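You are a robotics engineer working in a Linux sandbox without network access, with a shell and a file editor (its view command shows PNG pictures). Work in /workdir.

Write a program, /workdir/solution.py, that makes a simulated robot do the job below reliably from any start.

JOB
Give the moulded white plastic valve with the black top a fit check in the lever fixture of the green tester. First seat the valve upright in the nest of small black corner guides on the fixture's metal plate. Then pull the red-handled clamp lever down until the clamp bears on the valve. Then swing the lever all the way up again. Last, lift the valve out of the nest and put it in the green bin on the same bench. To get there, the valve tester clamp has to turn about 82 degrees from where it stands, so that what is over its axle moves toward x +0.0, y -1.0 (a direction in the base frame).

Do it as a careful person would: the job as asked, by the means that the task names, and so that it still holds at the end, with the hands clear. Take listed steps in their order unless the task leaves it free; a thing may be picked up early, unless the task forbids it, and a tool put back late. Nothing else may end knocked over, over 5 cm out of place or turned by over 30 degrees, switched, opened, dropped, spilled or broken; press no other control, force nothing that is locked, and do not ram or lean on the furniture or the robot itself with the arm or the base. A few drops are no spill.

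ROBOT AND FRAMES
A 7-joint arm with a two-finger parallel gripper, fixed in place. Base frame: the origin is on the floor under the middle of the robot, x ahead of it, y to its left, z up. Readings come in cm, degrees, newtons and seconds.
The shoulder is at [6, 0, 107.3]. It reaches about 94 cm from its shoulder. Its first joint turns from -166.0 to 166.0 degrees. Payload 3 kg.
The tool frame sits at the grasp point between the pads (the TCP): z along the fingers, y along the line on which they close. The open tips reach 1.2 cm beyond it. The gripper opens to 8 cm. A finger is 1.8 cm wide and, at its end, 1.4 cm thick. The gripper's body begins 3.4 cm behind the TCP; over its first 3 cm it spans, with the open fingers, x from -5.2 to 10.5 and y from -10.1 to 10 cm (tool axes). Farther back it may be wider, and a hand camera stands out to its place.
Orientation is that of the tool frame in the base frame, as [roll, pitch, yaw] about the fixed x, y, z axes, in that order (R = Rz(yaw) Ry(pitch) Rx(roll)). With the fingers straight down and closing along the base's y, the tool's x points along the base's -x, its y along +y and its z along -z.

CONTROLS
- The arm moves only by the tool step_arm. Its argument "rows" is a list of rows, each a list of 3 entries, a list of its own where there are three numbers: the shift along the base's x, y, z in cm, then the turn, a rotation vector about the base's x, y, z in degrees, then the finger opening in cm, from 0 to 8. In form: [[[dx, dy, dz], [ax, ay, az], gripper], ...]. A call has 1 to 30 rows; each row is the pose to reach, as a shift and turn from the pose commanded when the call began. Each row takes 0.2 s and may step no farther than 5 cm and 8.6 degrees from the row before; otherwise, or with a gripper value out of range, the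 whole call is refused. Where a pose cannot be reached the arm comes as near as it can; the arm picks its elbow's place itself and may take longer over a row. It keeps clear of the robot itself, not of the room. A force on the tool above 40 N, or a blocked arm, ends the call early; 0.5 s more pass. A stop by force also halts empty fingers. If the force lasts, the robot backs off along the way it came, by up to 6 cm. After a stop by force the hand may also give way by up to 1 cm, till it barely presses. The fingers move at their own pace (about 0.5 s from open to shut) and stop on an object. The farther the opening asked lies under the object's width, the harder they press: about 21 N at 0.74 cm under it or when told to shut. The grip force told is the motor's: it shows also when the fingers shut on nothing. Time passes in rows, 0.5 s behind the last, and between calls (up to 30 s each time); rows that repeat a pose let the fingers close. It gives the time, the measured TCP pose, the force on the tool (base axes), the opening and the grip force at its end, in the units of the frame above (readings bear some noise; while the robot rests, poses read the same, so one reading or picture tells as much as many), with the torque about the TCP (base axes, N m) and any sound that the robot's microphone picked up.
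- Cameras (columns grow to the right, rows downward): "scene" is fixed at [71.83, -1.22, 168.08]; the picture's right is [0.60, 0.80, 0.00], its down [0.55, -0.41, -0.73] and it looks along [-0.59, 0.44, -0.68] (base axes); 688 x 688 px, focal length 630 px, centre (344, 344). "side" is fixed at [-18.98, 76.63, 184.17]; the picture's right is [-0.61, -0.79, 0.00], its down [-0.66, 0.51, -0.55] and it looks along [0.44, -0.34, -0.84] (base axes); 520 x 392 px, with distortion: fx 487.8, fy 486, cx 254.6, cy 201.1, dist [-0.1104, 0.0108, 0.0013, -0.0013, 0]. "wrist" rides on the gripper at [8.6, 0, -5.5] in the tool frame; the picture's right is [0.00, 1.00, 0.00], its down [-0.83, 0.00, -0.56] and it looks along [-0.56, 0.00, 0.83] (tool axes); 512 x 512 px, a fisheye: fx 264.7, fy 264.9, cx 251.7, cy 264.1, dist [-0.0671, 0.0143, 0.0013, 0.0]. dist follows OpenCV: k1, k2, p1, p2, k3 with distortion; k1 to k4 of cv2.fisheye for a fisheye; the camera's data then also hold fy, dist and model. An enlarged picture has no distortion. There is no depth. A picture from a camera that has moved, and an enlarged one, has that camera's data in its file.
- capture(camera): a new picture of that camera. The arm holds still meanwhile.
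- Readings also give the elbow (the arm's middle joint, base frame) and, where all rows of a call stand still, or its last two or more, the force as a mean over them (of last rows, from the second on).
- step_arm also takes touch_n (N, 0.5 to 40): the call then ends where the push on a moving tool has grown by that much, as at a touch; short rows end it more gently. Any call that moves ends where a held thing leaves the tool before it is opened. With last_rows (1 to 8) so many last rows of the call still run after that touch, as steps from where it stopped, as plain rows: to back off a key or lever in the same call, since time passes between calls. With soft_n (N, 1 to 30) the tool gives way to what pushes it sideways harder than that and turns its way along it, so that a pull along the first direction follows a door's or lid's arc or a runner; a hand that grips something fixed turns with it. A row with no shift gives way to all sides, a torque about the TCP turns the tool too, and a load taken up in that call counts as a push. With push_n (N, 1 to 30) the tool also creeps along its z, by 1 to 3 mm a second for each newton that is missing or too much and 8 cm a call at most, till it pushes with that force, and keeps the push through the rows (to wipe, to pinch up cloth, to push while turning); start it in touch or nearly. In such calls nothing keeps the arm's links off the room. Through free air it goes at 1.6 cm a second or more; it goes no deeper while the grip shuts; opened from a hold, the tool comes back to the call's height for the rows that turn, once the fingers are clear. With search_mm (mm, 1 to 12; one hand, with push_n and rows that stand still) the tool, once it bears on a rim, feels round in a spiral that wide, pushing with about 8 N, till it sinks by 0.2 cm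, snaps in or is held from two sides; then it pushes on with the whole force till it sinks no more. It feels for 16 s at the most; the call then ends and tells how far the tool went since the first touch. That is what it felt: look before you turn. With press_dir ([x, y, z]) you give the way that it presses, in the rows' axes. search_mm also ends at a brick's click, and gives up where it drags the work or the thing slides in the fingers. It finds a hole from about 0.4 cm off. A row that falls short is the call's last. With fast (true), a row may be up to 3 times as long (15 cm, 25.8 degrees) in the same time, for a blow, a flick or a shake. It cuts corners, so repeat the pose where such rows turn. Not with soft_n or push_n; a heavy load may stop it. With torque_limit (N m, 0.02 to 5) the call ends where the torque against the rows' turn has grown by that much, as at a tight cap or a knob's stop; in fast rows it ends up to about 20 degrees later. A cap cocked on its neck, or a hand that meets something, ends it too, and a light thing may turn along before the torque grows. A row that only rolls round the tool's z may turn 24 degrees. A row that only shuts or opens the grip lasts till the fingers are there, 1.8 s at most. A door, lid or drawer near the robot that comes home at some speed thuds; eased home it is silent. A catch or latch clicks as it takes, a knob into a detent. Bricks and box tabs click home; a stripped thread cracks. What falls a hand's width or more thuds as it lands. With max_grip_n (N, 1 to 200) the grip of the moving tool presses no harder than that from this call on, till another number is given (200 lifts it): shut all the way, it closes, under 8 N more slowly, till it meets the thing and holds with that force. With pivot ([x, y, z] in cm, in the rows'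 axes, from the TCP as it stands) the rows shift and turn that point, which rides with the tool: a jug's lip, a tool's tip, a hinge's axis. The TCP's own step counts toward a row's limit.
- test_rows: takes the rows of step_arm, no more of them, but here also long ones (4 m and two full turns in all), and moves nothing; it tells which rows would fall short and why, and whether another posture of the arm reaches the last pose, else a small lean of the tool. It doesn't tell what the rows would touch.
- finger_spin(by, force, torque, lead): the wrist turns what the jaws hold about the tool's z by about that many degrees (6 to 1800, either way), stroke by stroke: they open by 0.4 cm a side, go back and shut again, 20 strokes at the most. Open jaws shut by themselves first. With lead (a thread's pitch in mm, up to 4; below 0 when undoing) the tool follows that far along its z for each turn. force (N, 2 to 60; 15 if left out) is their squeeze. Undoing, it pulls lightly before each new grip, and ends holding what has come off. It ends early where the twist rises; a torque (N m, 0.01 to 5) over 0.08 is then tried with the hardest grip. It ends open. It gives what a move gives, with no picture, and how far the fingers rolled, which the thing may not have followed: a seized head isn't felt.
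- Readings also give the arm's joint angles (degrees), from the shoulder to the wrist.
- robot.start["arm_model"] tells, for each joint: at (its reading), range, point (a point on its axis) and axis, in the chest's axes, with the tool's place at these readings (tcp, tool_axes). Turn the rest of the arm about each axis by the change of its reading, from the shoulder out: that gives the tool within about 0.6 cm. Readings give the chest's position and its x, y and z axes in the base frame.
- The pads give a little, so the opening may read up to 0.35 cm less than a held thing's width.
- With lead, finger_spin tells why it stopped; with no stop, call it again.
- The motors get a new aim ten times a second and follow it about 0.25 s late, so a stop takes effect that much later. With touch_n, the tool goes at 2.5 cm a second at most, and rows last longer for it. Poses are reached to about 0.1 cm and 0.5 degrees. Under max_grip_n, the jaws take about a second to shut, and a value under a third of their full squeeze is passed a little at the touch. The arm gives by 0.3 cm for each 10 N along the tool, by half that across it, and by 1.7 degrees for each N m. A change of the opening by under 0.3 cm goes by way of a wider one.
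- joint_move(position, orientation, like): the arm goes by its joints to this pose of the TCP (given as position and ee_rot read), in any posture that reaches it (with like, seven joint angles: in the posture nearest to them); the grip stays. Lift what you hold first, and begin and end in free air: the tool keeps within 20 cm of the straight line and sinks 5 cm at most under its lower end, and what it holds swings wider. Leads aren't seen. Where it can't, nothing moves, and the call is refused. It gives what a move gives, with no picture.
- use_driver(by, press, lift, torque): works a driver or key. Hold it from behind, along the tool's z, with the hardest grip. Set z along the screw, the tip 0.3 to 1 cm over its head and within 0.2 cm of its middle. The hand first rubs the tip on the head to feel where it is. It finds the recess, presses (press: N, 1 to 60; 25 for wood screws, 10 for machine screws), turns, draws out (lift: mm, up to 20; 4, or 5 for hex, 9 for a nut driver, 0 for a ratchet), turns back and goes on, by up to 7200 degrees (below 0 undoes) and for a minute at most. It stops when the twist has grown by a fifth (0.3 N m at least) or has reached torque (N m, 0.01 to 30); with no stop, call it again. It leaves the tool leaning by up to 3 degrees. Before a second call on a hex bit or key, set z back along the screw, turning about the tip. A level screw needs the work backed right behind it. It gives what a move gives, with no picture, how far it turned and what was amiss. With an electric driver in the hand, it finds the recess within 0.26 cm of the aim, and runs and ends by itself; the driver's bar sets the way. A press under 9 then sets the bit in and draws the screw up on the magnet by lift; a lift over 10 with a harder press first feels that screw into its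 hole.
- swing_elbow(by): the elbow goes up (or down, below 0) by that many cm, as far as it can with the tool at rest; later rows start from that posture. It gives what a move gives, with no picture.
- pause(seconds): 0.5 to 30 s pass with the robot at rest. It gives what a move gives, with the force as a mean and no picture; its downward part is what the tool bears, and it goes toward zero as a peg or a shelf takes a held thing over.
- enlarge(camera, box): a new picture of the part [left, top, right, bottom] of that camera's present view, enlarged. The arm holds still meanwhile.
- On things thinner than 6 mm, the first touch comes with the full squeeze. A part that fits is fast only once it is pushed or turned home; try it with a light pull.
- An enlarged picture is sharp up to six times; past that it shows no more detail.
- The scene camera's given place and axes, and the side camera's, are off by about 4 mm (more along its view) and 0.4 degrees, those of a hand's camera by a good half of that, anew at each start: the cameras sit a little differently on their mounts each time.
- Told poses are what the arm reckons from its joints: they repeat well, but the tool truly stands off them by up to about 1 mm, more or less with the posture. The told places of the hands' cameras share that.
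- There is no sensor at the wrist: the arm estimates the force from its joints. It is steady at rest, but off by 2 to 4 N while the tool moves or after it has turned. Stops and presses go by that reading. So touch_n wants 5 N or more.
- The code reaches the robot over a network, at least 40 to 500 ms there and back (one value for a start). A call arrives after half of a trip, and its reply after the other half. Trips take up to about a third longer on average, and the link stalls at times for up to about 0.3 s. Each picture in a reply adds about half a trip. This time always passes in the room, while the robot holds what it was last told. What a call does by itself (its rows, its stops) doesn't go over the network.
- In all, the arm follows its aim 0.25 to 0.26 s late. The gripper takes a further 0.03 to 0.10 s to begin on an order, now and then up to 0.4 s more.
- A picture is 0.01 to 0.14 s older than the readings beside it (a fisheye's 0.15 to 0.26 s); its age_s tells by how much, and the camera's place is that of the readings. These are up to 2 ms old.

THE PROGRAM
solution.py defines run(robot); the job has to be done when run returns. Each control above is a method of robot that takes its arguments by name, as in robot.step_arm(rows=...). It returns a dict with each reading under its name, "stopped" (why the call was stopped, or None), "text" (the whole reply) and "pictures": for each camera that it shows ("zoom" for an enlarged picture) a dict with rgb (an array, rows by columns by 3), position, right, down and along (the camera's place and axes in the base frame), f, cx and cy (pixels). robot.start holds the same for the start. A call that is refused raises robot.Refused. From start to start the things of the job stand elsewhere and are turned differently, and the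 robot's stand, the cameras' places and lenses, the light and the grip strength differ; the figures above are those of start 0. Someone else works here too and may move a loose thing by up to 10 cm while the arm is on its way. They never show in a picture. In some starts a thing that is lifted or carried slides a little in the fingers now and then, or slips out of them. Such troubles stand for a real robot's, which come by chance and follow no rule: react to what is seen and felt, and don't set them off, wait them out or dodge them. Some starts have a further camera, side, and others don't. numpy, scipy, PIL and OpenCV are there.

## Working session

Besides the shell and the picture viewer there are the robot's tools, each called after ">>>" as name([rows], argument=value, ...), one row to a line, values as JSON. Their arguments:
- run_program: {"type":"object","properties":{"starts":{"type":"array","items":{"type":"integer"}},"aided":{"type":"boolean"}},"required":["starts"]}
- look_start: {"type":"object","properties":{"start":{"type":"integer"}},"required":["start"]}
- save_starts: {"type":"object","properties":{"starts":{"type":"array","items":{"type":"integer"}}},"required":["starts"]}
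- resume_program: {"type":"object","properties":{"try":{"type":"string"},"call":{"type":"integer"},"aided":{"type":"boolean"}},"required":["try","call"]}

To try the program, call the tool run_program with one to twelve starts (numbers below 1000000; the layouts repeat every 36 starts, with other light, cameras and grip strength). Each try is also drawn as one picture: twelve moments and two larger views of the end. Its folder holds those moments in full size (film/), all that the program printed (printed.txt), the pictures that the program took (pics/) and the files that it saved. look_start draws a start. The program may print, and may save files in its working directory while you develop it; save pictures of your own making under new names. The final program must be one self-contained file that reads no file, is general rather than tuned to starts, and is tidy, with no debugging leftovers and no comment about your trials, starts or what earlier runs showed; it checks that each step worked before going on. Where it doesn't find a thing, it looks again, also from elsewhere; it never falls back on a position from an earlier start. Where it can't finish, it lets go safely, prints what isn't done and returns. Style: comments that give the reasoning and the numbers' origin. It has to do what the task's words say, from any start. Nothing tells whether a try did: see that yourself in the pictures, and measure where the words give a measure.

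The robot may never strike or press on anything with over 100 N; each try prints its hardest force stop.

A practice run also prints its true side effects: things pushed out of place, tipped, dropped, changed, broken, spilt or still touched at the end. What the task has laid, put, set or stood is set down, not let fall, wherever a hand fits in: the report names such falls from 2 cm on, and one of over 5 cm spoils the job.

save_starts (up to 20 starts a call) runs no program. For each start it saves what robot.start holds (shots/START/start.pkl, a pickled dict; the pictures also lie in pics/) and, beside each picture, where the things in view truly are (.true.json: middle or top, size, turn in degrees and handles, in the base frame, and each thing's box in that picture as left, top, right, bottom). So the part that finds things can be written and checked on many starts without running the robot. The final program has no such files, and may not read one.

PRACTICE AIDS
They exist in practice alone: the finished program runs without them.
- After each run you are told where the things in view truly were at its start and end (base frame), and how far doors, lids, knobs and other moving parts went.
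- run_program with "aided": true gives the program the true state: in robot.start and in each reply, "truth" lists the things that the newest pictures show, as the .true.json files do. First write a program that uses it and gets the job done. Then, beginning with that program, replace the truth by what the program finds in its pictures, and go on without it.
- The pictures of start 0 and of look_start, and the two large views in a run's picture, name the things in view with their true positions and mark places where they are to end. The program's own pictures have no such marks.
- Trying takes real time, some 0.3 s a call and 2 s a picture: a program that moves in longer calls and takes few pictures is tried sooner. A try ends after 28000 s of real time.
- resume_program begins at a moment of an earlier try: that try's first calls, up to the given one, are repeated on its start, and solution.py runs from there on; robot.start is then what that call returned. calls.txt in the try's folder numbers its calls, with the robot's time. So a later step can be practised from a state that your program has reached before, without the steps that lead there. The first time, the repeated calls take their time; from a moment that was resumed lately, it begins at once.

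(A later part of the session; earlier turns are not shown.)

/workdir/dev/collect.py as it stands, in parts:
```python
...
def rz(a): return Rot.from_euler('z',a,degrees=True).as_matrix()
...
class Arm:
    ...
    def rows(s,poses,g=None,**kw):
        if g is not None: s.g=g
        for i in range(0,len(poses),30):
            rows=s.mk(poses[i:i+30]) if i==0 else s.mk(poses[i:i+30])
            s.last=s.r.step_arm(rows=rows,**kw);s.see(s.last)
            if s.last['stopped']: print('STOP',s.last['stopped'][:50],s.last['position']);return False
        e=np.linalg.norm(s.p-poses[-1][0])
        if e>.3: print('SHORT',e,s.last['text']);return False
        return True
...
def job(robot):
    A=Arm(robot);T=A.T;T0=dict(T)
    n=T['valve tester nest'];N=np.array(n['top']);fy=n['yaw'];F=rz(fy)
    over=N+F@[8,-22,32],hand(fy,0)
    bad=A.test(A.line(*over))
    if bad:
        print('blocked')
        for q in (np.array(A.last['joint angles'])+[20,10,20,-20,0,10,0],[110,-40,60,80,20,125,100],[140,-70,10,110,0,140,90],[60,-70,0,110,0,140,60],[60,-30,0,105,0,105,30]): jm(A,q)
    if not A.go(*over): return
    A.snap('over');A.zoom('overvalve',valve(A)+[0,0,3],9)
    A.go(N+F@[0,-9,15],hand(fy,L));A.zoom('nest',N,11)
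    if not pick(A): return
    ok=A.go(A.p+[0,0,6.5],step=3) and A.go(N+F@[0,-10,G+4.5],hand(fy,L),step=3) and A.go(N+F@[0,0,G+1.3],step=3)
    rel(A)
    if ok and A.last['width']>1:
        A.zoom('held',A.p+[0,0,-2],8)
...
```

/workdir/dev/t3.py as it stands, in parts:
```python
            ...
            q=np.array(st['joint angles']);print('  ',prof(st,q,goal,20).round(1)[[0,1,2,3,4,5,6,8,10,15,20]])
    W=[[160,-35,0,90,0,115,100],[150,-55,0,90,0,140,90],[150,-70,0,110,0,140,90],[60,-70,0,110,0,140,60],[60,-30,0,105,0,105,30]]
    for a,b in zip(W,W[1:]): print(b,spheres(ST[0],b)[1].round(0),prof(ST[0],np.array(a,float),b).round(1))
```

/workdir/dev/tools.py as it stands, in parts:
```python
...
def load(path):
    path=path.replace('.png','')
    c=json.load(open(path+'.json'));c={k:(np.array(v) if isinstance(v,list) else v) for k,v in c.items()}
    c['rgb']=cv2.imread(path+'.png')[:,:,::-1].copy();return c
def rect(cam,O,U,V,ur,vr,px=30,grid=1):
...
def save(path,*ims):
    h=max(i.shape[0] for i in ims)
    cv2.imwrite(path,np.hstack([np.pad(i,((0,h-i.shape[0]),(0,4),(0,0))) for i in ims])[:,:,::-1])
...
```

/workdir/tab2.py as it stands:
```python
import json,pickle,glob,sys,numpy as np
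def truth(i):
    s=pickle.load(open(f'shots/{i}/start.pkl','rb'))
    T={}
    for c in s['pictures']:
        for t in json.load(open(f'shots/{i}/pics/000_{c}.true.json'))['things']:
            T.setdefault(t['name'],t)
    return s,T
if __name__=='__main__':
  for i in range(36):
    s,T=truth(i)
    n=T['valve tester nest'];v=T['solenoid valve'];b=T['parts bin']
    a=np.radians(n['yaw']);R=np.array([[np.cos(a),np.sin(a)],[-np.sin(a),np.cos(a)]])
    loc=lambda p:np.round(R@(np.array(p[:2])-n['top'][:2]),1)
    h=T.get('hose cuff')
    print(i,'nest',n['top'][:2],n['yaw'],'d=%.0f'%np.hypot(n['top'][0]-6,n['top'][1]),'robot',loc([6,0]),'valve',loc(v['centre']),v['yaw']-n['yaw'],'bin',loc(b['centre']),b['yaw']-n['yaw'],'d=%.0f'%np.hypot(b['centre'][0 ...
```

>>> run_program(starts=[47,71,12,79,0], aided=true)

```text
start 47: the program ran to its end; ended at 65 s after 38 calls; force stops 0; side effects: none; picture: runs/014_start47/film.png
truly, at the start (base frame, cm): solenoid valve middle [28.7, 32.9, 88.3], turned 174.0 degrees; valve tester nest top [20.0, 68.0, 87.0], turned 0.0 degrees; valve tester clamp middle [20.0, 74.5, 106.8], turned to 85.0 degrees (shut -3.0, open 85.0); parts bin middle [53.0, 42.2, 88.0], turned -72.0 degrees
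truly, at the end (base frame, cm): solenoid valve middle [53.0, 42.1, 88.6], turned -180.0 degrees; valve tester nest top [20.0, 68.0, 87.0], turned 0.0 degrees; valve tester clamp middle [20.0, 74.5, 106.8], turned to 85.0 degrees (shut -3.0, open 85.0); parts bin middle [53.0, 42.2, 88.0], turned -72.0 degrees; valve tester start button middle [52.3, 60.4, 95.0], slid to -0.0 (shut 0.0, open 0.4); valve tester air dial middle [44.5, 59.9, 95.0], turned to 0.0 degrees (shut 0.0, open 120.0); valve tester power switch middle [36.7, 59.9, 95.0], turned to 90.0 degrees (shut 0.0, open 90.0); valve tester right sealing cup middle [27.0, 68.0, 88.7], slid to -0.0 (shut 0.0, open 2.6); hose cuff middle [14.8, 43.0, 87.7], turned 90.0 degrees
truly, parts that move: valve tester clamp turns from -3 (shut) to 85 (open) degrees: 85 at the start, 85 to 85 on the way, 85 at the end; valve tester power switch turns from 0 (shut) to 90 (open) degrees: 90 at the start, 90 to 90 on the way, 90 at the end; valve tester air dial turns from 0 (shut) to 120 (open) degrees: 0 at the start, 0 to 0 on the way, 0 at the end; valve tester start button slides from 0 (shut) to 4 (open) mm: -0 at the start, -0 to -0 on the way, -0 at the end; valve tester right sealing cup slides from 0 (shut) to 26 (open) mm: -0 at the start, -0 to -0 on the way, -0 at the end; valve tester left sealing cup slides from 0 (shut) to 26 (open) mm: -0 at the start, -0 to -0 on the way, -0 at the end; valve bench top drawer slides from 0 (shut) to 382 (open) mm: 0 at the start, 0 to 0 on the way, 0 at the end; valve bench middle drawer slides from 0 (shut) to 382 (open) mm: 0 at the start, 0 to 0 on the way, 0 at the end
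blocked
OK 1.6 [ 69. -29.  68.  91.  28. 107.  93.] None
OK 4.4 [112. -38.  60.  80.  18. 124. 101.] None
OK 14.7 [-140.  -61.    2.  110.   -0.  140. -193.] None
OK 21.8 [ 56. -70.   0. 110.   0. 140.  56.] None
OK 23.8 [ 58. -30.   2. 105.   1. 105.  29.] None
held 40.9 [0.4 0.  1.5] 0 3.18
STOP stopped in row 7: the force on the tool changed by [19.96, 68.07, 91.85]
held 56.9 [0.5 0.  1.4] 0 3.18
STOP stopped in row 6: the force on the tool changed by [53.0, 42.18, 90.09]
solenoid valve [28.7, 32.9, 88.3] [53.0, 42.1, 88.6] 0
parts bin [53.0, 42.2, 88.0] [53.0, 42.2, 88.0] 0

start 71: the program ran to its end; ended at 60 s after 30 calls; force stops 0; side effects: none; picture: runs/014_start71/film.png
truly, at the start (base frame, cm): solenoid valve middle [10.8, 29.6, 88.3], turned 161.0 degrees; valve tester nest top [15.0, 63.0, 87.0], turned 0.0 degrees; valve tester clamp middle [15.0, 69.5, 106.8], turned to 85.0 degrees (shut -3.0, open 85.0); parts bin middle [51.5, 35.4, 88.0], turned 111.0 degrees; hose cuff middle [1.0, 33.3, 87.7], turned 90.0 degrees
truly, at the end (base frame, cm): solenoid valve middle [10.8, 29.6, 88.3], turned 161.0 degrees; valve tester nest top [15.0, 63.0, 87.0], turned 0.0 degrees; valve tester clamp middle [15.0, 69.5, 106.8], turned to 85.0 degrees (shut -3.0, open 85.0); parts bin middle [51.5, 35.4, 88.0], turned 111.0 degrees; valve tester start button middle [47.3, 55.4, 95.0], slid to -0.0 (shut 0.0, open 0.4); valve tester air dial middle [39.5, 54.9, 95.0], turned to 0.0 degrees (shut 0.0, open 120.0); valve tester power switch middle [31.7, 54.9, 95.0], turned to 90.0 degrees (shut 0.0, open 90.0)
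truly, parts that move: valve tester clamp turns from -3 (shut) to 85 (open) degrees: 85 at the start, 85 to 85 on the way, 85 at the end; valve tester power switch turns from 0 (shut) to 90 (open) degrees: 90 at the start, 90 to 90 on the way, 90 at the end; valve tester air dial turns from 0 (shut) to 120 (open) degrees: 0 at the start, 0 to 0 on the way, 0 at the end; valve tester start button slides from 0 (shut) to 4 (open) mm: -0 at the start, -0 to -0 on the way, -0 at the end; valve tester right sealing cup slides from 0 (shut) to 26 (open) mm: -0 at the start, -0 to -0 on the way, -0 at the end; valve tester left sealing cup slides from 0 (shut) to 26 (open) mm: -0 at the start, -0 to -0 on the way, -0 at the end; valve bench top drawer slides from 0 (shut) to 382 (open) mm: 0 at the start, 0 to 0 on the way, 0 at the end; valve bench middle drawer slides from 0 (shut) to 382 (open) mm: 0 at the start, 0 to 0 on the way, 0 at the end
: 32.7
position: [10.71, 30.33, 97.07]
ee_rot: [179.8, 14.2, -107.5]
contact_force: [0.0, 1.3, -2.2]
wrist_torque: [-0.32, 0.12, -0.02]
width: 5.2
grip_force: 0.1
joint angles: [42.3, -60.8, 53.4, 173.8, 58.5, 52.0, -28.8]
elbow: [-17.09, -12.02, 127.01]
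out of reach, approached as far as the arm can: row 7 (row 7: the arm would meet the robot's body; short by 2.4 cm and 2.0 degrees)
joints allow a turn about the tool's z of: [0.0, -180.0]
chest position: [-0.02, 0.01, 107.27]
chest axes: [[1.0, -0.0001, 0.0], [0.0001, 1.0, 0.0], [0.0, 0.0, 1.0]]
SHORT 7.295950931852548 clock: 34.3
position: [10.73, 30.32, 97.06]
ee_rot: [179.8, 14.2, -107.5]
contact_force: [0.1, 1.3, -2.1]
wrist_torque: [-0.31, 0.13, 0.04]
width: 5.2
grip_force: 0.1
joint angles: [42.3, -60.7, 53.3, 173.8, 58.4, 51.9, -28.7]
elbow: [-17.01, -12.0, 127.1]
out of reach, approached as far as the arm can: row 1 (row 1: the arm would meet the robot's body; short by 1.8 cm and 0.0 degrees)
joints allow a turn about the tool's z of: [0.0, -180.0]
chest position: [-0.01, -0.0, 107.27]
chest axes: [[1.0, 0.0, 0.0], [0.0, 1.0, 0.0], [0.0, 0.0, 1.0]]
held 42.2 [33.5  4.3 -3.4] 0 0.0
SHORT 2.3786127107319435 clock: 46.9
position: [10.5, 30.35, 96.85]
ee_rot: [-179.9, 13.9, -107.9]
contact_force: [-0.4, 2.0, -2.7]
wrist_torque: [-0.41, 0.2, 0.02]
width: 5.24
grip_force: 0.0
joint angles: [43.2, -59.9, 53.4, 173.8, 57.6, 51.0, -27.0]
elbow: [-16.6, -12.2, 127.41]
out of reach, approached as far as the arm can: row 9 (row 9: the arm would meet the robot's body; short by 2.3 cm and 1.0 degrees)
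joints allow a turn about the tool's z of: [0.0, -180.0]
chest position: [0.0, -0.01, 107.27]
chest axes: [[1.0, 0.0, -0.0001], [0.0, 1.0, 0.0], [0.0001, 0.0, 1.0]]
SHORT 7.14018207050773 clock: 48.5
position: [10.5, 30.39, 96.89]
ee_rot: [-179.8, 13.8, -107.9]
contact_force: [-1.0, 1.9, -3.6]
wrist_torque: [-0.37, 0.13, -0.06]
width: 5.24
grip_force: 0.0
joint angles: [43.1, -59.8, 53.3, 173.7, 57.4, 51.2, -27.0]
elbow: [-16.71, -12.12, 127.38]
out of reach, approached as far as the arm can: row 1 (row 1: the arm would meet the robot's body; short by 1.8 cm and 0.0 degrees)
joints allow a turn about the tool's z of: [0.0, -180.0]
chest position: [-0.01, -0.0, 107.27]
chest axes: [[1.0, 0.0, 0.0], [0.0, 1.0, 0.0], [0.0, 0.0, 1.0]]
held 57.1 [ 7.9 40.7  7.6] 0 0.0
solenoid valve [10.8, 29.6, 88.3] [10.8, 29.6, 88.3] 0
parts bin [51.5, 35.4, 88.0] [51.5, 35.4, 88.0] 0
hose cuff [1.0, 33.3, 87.7] [1.0, 33.3, 87.7] 0

start 12: the program ran to its end; ended at 70 s after 38 calls; force stops 0; side effects: none; picture: runs/014_start12/film.png
truly, at the start (base frame, cm): solenoid valve middle [22.2, 32.3, 88.3], turned -160.0 degrees; valve tester nest top [15.0, 63.0, 87.0], turned 0.0 degrees; valve tester clamp middle [15.0, 69.5, 106.8], turned to 85.0 degrees (shut -3.0, open 85.0); parts bin middle [57.8, 41.7, 88.0], turned 120.0 degrees; hose cuff middle [9.7, 38.0, 87.7], turned 90.0 degrees
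truly, at the end (base frame, cm): solenoid valve middle [57.8, 41.6, 88.6], turned -180.0 degrees; valve tester nest top [15.0, 63.0, 87.0], turned 0.0 degrees; valve tester clamp middle [15.0, 69.5, 106.8], turned to 85.0 degrees (shut -3.0, open 85.0); parts bin middle [57.8, 41.7, 88.0], turned 120.0 degrees; valve tester start button middle [47.3, 55.4, 95.0], slid to -0.0 (shut 0.0, open 0.4); valve tester air dial middle [39.5, 54.9, 95.0], turned to 0.0 degrees (shut 0.0, open 120.0); valve tester power switch middle [31.7, 54.9, 95.0], turned to 90.0 degrees (shut 0.0, open 90.0)
truly, parts that move: valve tester clamp turns from -3 (shut) to 85 (open) degrees: 85 at the start, 85 to 85 on the way, 85 at the end; valve tester power switch turns from 0 (shut) to 90 (open) degrees: 90 at the start, 90 to 90 on the way, 90 at the end; valve tester air dial turns from 0 (shut) to 120 (open) degrees: 0 at the start, 0 to 0 on the way, 0 at the end; valve tester start button slides from 0 (shut) to 4 (open) mm: -0 at the start, -0 to -0 on the way, -0 at the end; valve tester right sealing cup slides from 0 (shut) to 26 (open) mm: -0 at the start, -0 to -0 on the way, -0 at the end; valve tester left sealing cup slides from 0 (shut) to 26 (open) mm: -0 at the start, -0 to -0 on the way, -0 at the end; valve bench top drawer slides from 0 (shut) to 382 (open) mm: 0 at the start, 0 to 0 on the way, 0 at the end; valve bench middle drawer slides from 0 (shut) to 382 (open) mm: 0 at the start, 0 to 0 on the way, 0 at the end
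blocked
OK 1.9 [ 61. -42.  67.  99.  36. 110.  82.] None
OK 4.5 [111. -39.  60.  80.  20. 125. 101.] None
OK 13.4 [-139.  -61.    2.  110.   -0.  140. -192.] None
OK 20.6 [ 56. -70.   0. 110.  -0. 140.  56.] None
OK 22.8 [ 57. -30.   2. 105.   1. 105.  29.] None
held 41.2 [ 0.3 -0.   1.4] 1 3.19
STOP stopped in row 8: the force on the tool changed by [14.98, 63.01, 91.75]
held 60.4 [0.5 0.  1.5] 0 3.19
STOP stopped in row 7: the force on the tool changed by [57.78, 41.76, 90.14]
solenoid valve [22.2, 32.3, 88.3] [57.8, 41.6, 88.6] 0
parts bin [57.8, 41.7, 88.0] [57.8, 41.7, 88.0] 0
hose cuff [9.7, 38.0, 87.7] [9.7, 38.0, 87.7] 0

start 79: the program ran to its end; ended at 53 s after 32 calls; force stops 0; side effects: solenoid valve was let fall 2 cm into its place; picture: runs/014_start79/film.png
truly, at the start (base frame, cm): solenoid valve middle [11.2, 43.1, 88.3], turned -31.0 degrees; valve tester nest top [15.0, 63.0, 87.0], turned 0.0 degrees; valve tester clamp middle [15.0, 69.5, 106.8], turned to 85.0 degrees (shut -3.0, open 85.0); parts bin middle [47.4, 43.9, 88.0], turned -9.0 degrees; hose cuff middle [1.0, 32.4, 87.7], turned 90.0 degrees; cable offcut middle [-41.0, 34.1, 85.4]; cable offcut middle [-41.0, 41.0, 85.4]
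truly, at the end (base frame, cm): solenoid valve middle [15.1, 55.0, 90.3], turned 2.0 degrees; valve tester nest top [15.0, 63.0, 87.0], turned 0.0 degrees; valve tester clamp middle [15.0, 69.5, 106.8], turned to 85.0 degrees (shut -3.0, open 85.0); parts bin middle [47.4, 43.9, 88.0], turned -9.0 degrees; valve tester start button middle [47.3, 55.4, 95.0], slid to -0.0 (shut 0.0, open 0.4); valve tester air dial middle [39.5, 54.9, 95.0], turned to 0.0 degrees (shut 0.0, open 120.0); valve tester power switch middle [31.7, 54.9, 95.0], turned to 90.0 degrees (shut 0.0, open 90.0); valve tester right sealing cup middle [22.0, 63.0, 88.7], slid to -0.0 (shut 0.0, open 2.6)
truly, parts that move: valve tester clamp turns from -3 (shut) to 85 (open) degrees: 85 at the start, 85 to 85 on the way, 85 at the end; valve tester power switch turns from 0 (shut) to 90 (open) degrees: 90 at the start, 90 to 90 on the way, 90 at the end; valve tester air dial turns from 0 (shut) to 120 (open) degrees: 0 at the start, 0 to 0 on the way, 0 at the end; valve tester start button slides from 0 (shut) to 4 (open) mm: -0 at the start, -0 to -0 on the way, -0 at the end; valve tester left sealing cup slides from 0 (shut) to 26 (open) mm: -0 at the start, -0 to -0 on the way, -0 at the end; valve bench top drawer slides from 0 (shut) to 382 (open) mm: 0 at the start, 0 to 0 on the way, 0 at the end; valve tester right sealing cup slides from 0 (shut) to 26 (open) mm: -0 at the start, -0 to -0 on the way, -0 at the end; valve bench middle drawer slides from 0 (shut) to 382 (open) mm: 0 at the start, 0 to 0 on the way, 0 at the end
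blocked
OK 2.4 [ 80. -26.  67.  95.  26. 101. 102.] None
OK 5.0 [112. -38.  61.  80.  18. 124. 102.] None
OK 13.8 [-140.  -61.    2.  110.   -0.  140. -193.] None
OK 20.5 [ 56. -70.   0. 110.   0. 140.  56.] None
OK 22.5 [ 58. -30.   1. 105.   0. 105.  29.] None
held 37.5 [ 0.4 -0.1  1.5] 0 3.2
STOP stopped in row 8: the force on the tool changed by [15.0, 63.01, 91.77]
STOP stopped in row 8: the held thing left the tool; th [15.07, 43.33, 97.41]
held 50.2 [-9.5 -0.   9.8] 0 0.0
solenoid valve [11.2, 43.1, 88.3] [15.1, 55.0, 90.3] 0
parts bin [47.4, 43.9, 88.0] [47.4, 43.9, 88.0] 0
hose cuff [1.0, 32.4, 87.7] [1.0, 32.4, 87.7] 0

start 0: the program ran to its end; ended at 69 s after 38 calls; force stops 0; side effects: none; picture: runs/014_start0/film.png
truly, at the start (base frame, cm): solenoid valve middle [19.6, 35.3, 88.3], turned -67.0 degrees; valve tester nest top [20.0, 68.0, 87.0], turned 0.0 degrees; valve tester clamp middle [20.0, 74.5, 106.8], turned to 85.0 degrees (shut -3.0, open 85.0); parts bin middle [44.5, 46.1, 88.0], turned -47.0 degrees; hose cuff middle [3.1, 43.0, 87.7], turned 90.0 degrees
truly, at the end (base frame, cm): solenoid valve middle [44.5, 46.3, 88.6], turned 0.0 degrees; valve tester nest top [20.0, 68.0, 87.0], turned 0.0 degrees; valve tester clamp middle [20.0, 74.5, 106.8], turned to 85.0 degrees (shut -3.0, open 85.0); parts bin middle [44.5, 46.1, 88.0], turned -47.0 degrees; valve tester air dial middle [44.5, 59.9, 95.0], turned to 0.0 degrees (shut 0.0, open 120.0); valve tester power switch middle [36.7, 59.9, 95.0], turned to 90.0 degrees (shut 0.0, open 90.0); valve tester start button middle [52.3, 60.4, 95.0], slid to -0.0 (shut 0.0, open 0.4); valve tester right sealing cup middle [27.0, 68.0, 88.7], slid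 to -0.0 (shut 0.0, open 2.6); valve tester left sealing cup middle [13.0, 68.0, 88.7], slid to -0.0 (shut 0.0, open 2.6)
truly, parts that move: valve tester clamp turns from -3 (shut) to 85 (open) degrees: 85 at the start, 85 to 85 on the way, 85 at the end; valve tester power switch turns from 0 (shut) to 90 (open) degrees: 90 at the start, 90 to 90 on the way, 90 at the end; valve tester air dial turns from 0 (shut) to 120 (open) degrees: 0 at the start, 0 to 0 on the way, 0 at the end; valve tester start button slides from 0 (shut) to 4 (open) mm: -0 at the start, -0 to -0 on the way, -0 at the end; valve tester right sealing cup slides from 0 (shut) to 26 (open) mm: -0 at the start, -0 to -0 on the way, -0 at the end; valve tester left sealing cup slides from 0 (shut) to 26 (open) mm: -0 at the start, -0 to -0 on the way, -0 at the end; valve bench top drawer slides from 0 (shut) to 382 (open) mm: 0 at the start, 0 to 0 on the way, 0 at the end; valve bench middle drawer slides from 0 (shut) to 382 (open) mm: 0 at the start, 0 to 0 on the way, 0 at the end
blocked
OK 1.8 [ 69. -30.  69.  90.  29. 108.  94.] None
OK 4.1 [113. -38.  60.  81.  18. 124. 102.] None
OK 13.4 [-140.  -61.    2.  110.   -0.  140. -193.] None
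OK 20.7 [ 56. -70.  -0. 110.   0. 140.  56.] None
OK 22.8 [ 58. -30.   1. 105.   1. 105.  29.] None
held 41.8 [0.4 0.1 1.4] 0 3.19
STOP stopped in row 6: the force on the tool changed by [20.04, 68.03, 91.79]
held 59.4 [0.2 0.  1.6] 0 3.19
STOP stopped in row 6: the force on the tool changed by [44.53, 46.16, 90.16]
solenoid valve [19.6, 35.3, 88.3] [44.5, 46.3, 88.6] 0
parts bin [44.5, 46.1, 88.0] [44.5, 46.1, 88.0] 0
hose cuff [3.1, 43.0, 87.7] [3.1, 43.0, 87.7] 0
```

```bash
cd /workdir; python - <<'E'
s=open('dev/collect.py').read()
s=s.replace("[140,-70,10,110,0,140,90]","[150,-55,0,90,0,140,90],[150,-70,0,110,0,140,90]").replace("print('SHORT',e,s.last['text'])","print('SHORT',e)")
open('dev/collect.py','w').write(s);open('solution.py','w').write(s)
E
cat > dev/data.py <<'E'
import pickle,glob,re,numpy as np,cv2
def logs(pat='runs/01[2-9]_*'):
    for d in sorted(glob.glob('/workdir/'+pat)):
        try: L=pickle.load(open(d+'/log.pkl','rb'))
        except Exception: continue
        for l in L:
            l['run']=d.split('/')[-1];l['pic']=list(l['pics'].values())[0];yield l
def sheet(ims,path,cols=6,size=320):
    ims=[cv2.resize(i,(size,size),interpolation=cv2.INTER_AREA) for i in ims]
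    while len(ims)%cols: ims.append(np.zeros_like(ims[0]))
    cv2.imwrite(path,np.vstack([np.hstack(ims[i:i+cols]) for i in range(0,len(ims),cols)])[:,:,::-1])
E
python - <<'E'
import sys;sys.path.insert(0,'dev')
from data import *
L=list(logs());runs=['012_start25','012_start6','014_start47','014_start12','014_start79','014_start0']
ims=[]
for tag in ('over','overvalve','nest','pregrasp','held','binheld'):
    for r in runs:
        c=[l for l in L if l['run']==r and l['tag']==tag]
        ims.append(c[0]['pic']['rgb'] if c else np.zeros((9,9,3),np.uint8))
sheet(ims,'pics/m.png')
E
```

```text
(no output)
```

View /workdir/pics/m.png

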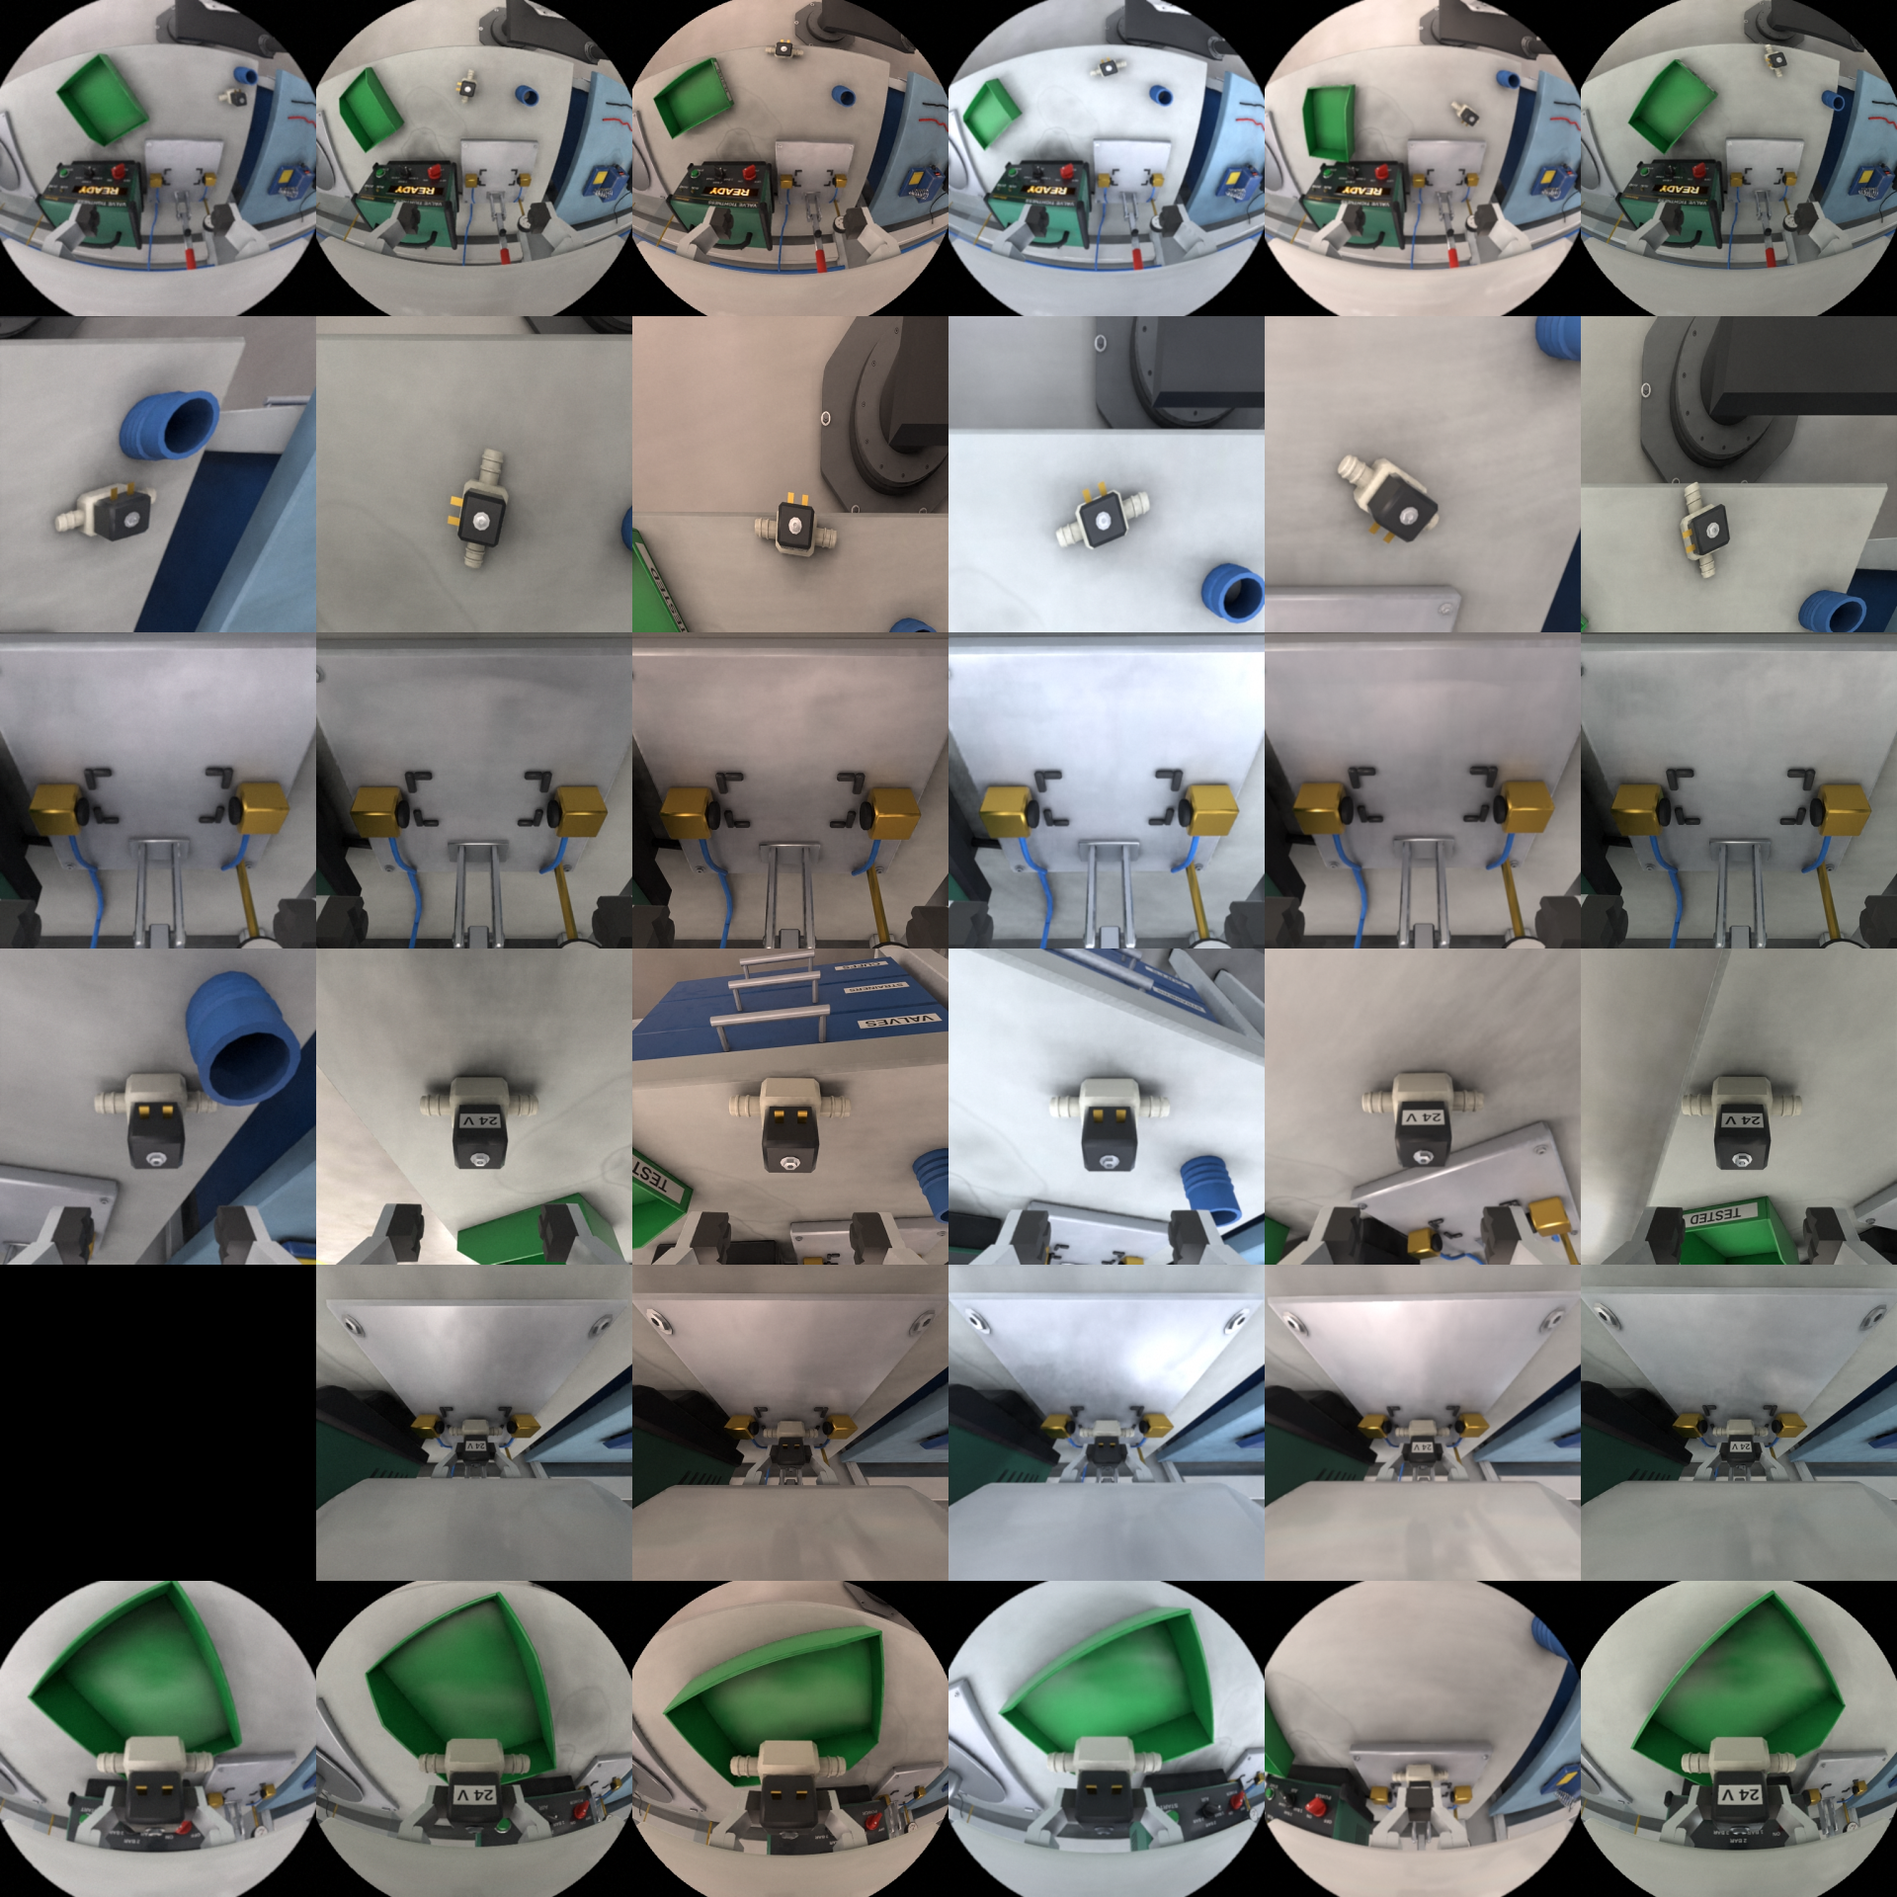

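```bash
cd /workdir; cat > dev/t5.py <<'E'
import sys;sys.path.insert(0,'dev')
from data import *
L=list(logs());runs=['012_start25','012_start6','014_start47','014_start12','014_start79','014_start0']
def chroma(rgb):
    x=np.log(cv2.GaussianBlur(rgb.astype(np.float32),(0,0),1.2)+8)
    lum=x.mean(2);y=(x[...,0]+x[...,1])/2-x[...,2];g=x[...,1]-x[...,0]
    m=(lum>np.log(70))&(lum<np.log(245))&(abs(y)<.3)&(abs(g)<.25)
    return lum-np.median(lum[m]),y-np.median(y[m]),g-np.median(g[m]),(np.median(y[m]),np.median(g[m]),np.exp(np.median(lum[m])))
ims=[]
for tag in ('over','overvalve','pregrasp','seated','binvalve','binheld'):
    for r in runs:
        c=[l for l in L if l['run']==r and l['tag']==tag]
        if not c: ims.append(np.zeros((9,9,3),np.uint8));continue
        lum,y,g,m=chroma(c[0]['pic']['rgb']);print(tag,r,np.round(m,3))
        ims.append(np.clip(np.dstack([128+y*1000]*3),0,255).astype(np.uint8))
sheet(ims,'pics/m.png')
E
python dev/t5.py
```

```text
over 012_start25 [ 1.40000e-02 -2.00000e-02  1.64795e+02]
over 012_start6 [ 5.5000e-02 -2.3000e-02  1.5631e+02]
over 014_start47 [ 1.36000e-01 -1.05000e-01  1.50009e+02]
over 014_start12 [-5.80000e-02  3.50000e-02  1.89968e+02]
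over 014_start79 [ 6.40000e-02 -5.30000e-02  1.83131e+02]
over 014_start0 [4.80000e-02 6.00000e-03 1.46246e+02]
overvalve 012_start25 [ 1.70000e-02 -2.00000e-02  1.57765e+02]
overvalve 012_start6 [ 6.0000e-02 -2.4000e-02  1.5065e+02]
overvalve 014_start47 [ 1.44000e-01 -1.23000e-01  1.59217e+02]
overvalve 014_start12 [-5.2000e-02  3.3000e-02  2.1027e+02]
overvalve 014_start79 [ 5.20000e-02 -4.40000e-02  1.78943e+02]
overvalve 014_start0 [ 5.90000e-02 -3.00000e-03  1.64902e+02]
pregrasp 012_start25 [ 1.1000e-02 -2.0000e-02  1.4637e+02]
pregrasp 012_start6 [ 6.20000e-02 -2.40000e-02  1.63148e+02]
pregrasp 014_start47 [ 1.39000e-01 -1.06000e-01  1.41435e+02]
pregrasp 014_start12 [-5.20000e-02  3.60000e-02  2.15742e+02]
pregrasp 014_start79 [ 6.50000e-02 -5.10000e-02  1.63372e+02]
pregrasp 014_start0 [ 6.20000e-02 -4.00000e-03  1.48385e+02]
seated 012_start6 [ 9.0000e-03 -1.6000e-02  1.4048e+02]
seated 014_start47 [ 8.60000e-02 -9.60000e-02  1.23856e+02]
seated 014_start12 [-1.00000e-01  4.80000e-02  1.70596e+02]
seated 014_start79 [ 5.00000e-03 -3.20000e-02  1.64286e+02]
seated 014_start0 [-1.00000e-02  2.70000e-02  1.41457e+02]
binvalve 012_start25 [ 1.60000e-02 -1.30000e-02  1.37606e+02]
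binvalve 012_start6 [ 5.70000e-02 -9.00000e-03  1.48096e+02]
binvalve 014_start47 [ 1.49000e-01 -8.70000e-02  1.33217e+02]
binvalve 014_start12 [-5.10000e-02  5.10000e-02  1.76468e+02]
binvalve 014_start0 [6.40000e-02 2.30000e-02 1.34994e+02]
binheld 012_start25 [ 1.90000e-02 -1.50000e-02  1.75779e+02]
binheld 012_start6 [ 6.00000e-02 -1.40000e-02  1.42707e+02]
binheld 014_start47 [ 1.42000e-01 -9.90000e-02  1.52717e+02]
binheld 014_start12 [-5.00000e-02  4.40000e-02  1.85709e+02]
binheld 014_start79 [ 6.40000e-02 -5.30000e-02  1.72671e+02]
binheld 014_start0 [5.70000e-02 1.20000e-02 1.58853e+02]
```

View /workdir/pics/m.png

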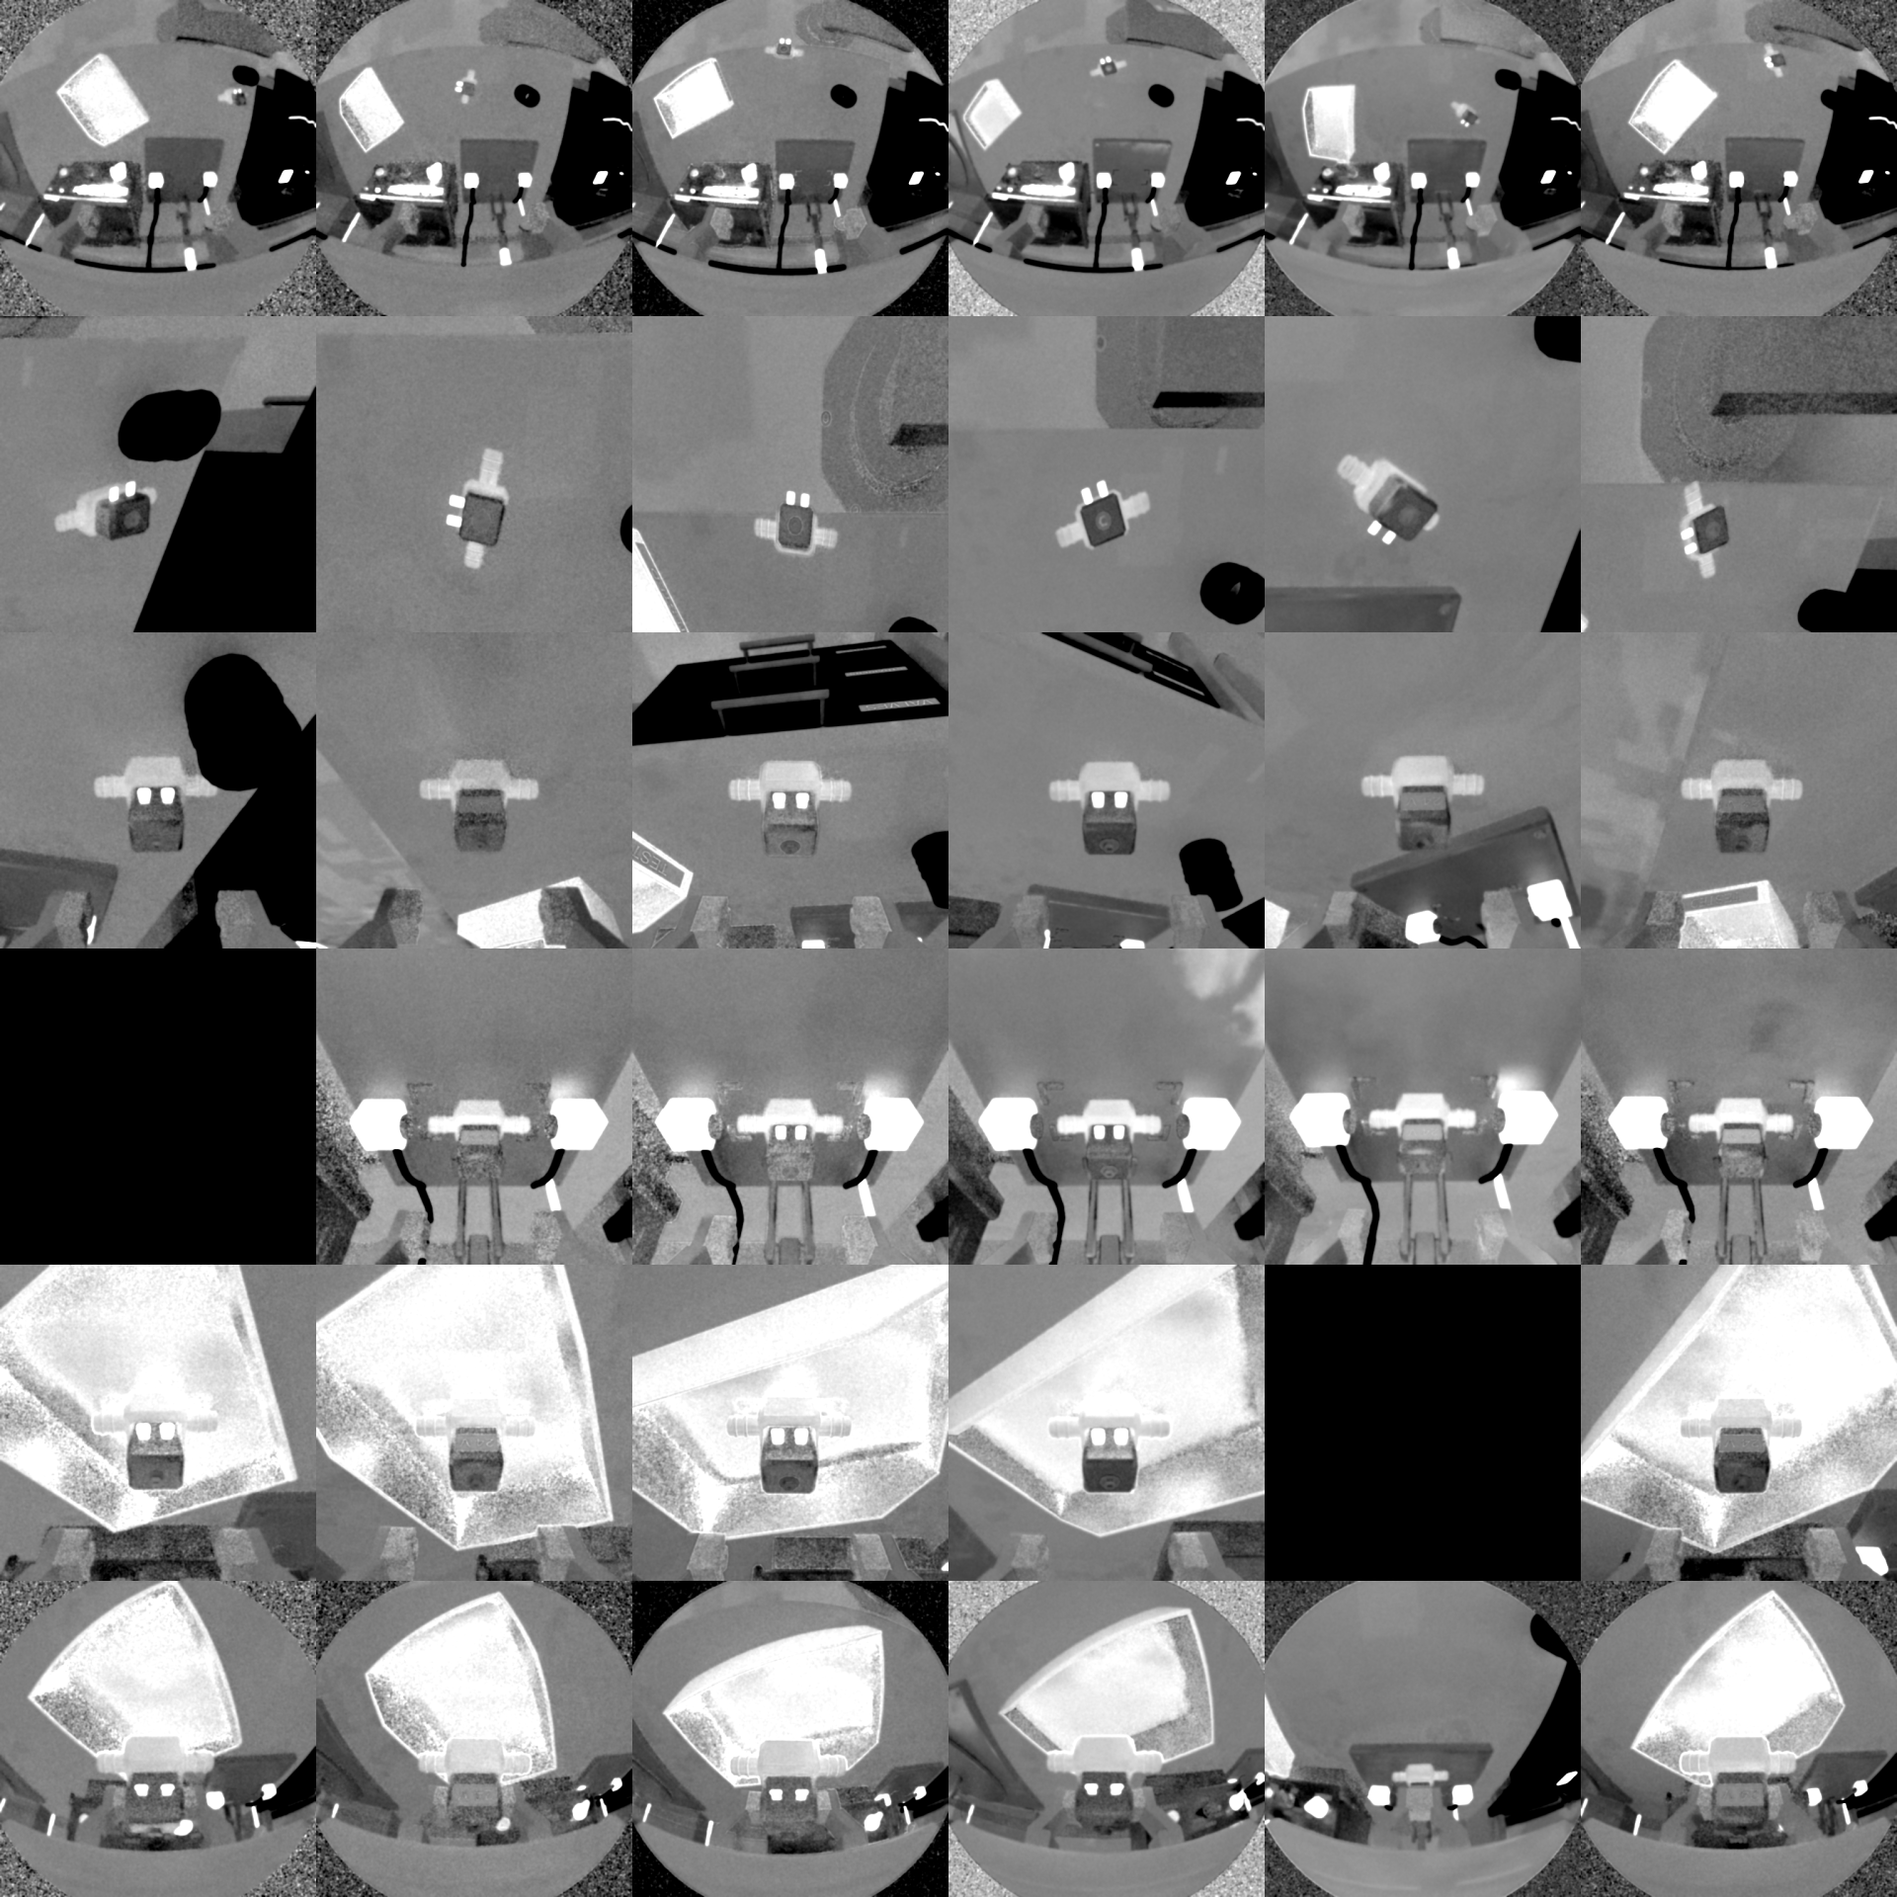

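```bash
cd /workdir; cat > dev/t6.py <<'E'
import sys; sys.path.insert(0,'dev'); sys.path.insert(0,'.')
from tools import *
from tab2 import truth
ims=[]
for i,c,z in ((3,'wrist',16),(2,'wrist',16),(11,'scene',16),(3,'wrist',17.5),(2,'wrist',17.5),(11,'scene',17.5)):
    s,T=truth(i);n=T['valve tester nest'];F=rz(n['yaw']);N=np.array(n['top'])
    ims.append(rect(load(f'shots/{i}/pics/000_{c}'),N+[0,0,z],F[:,0],F[:,1],(6,44),(-14,22),px=16,grid=2))
save('pics/m.png',np.vstack([np.hstack(ims[:3]),np.hstack(ims[3:])]))
E
python dev/t6.py
```

```text
(no output)
```

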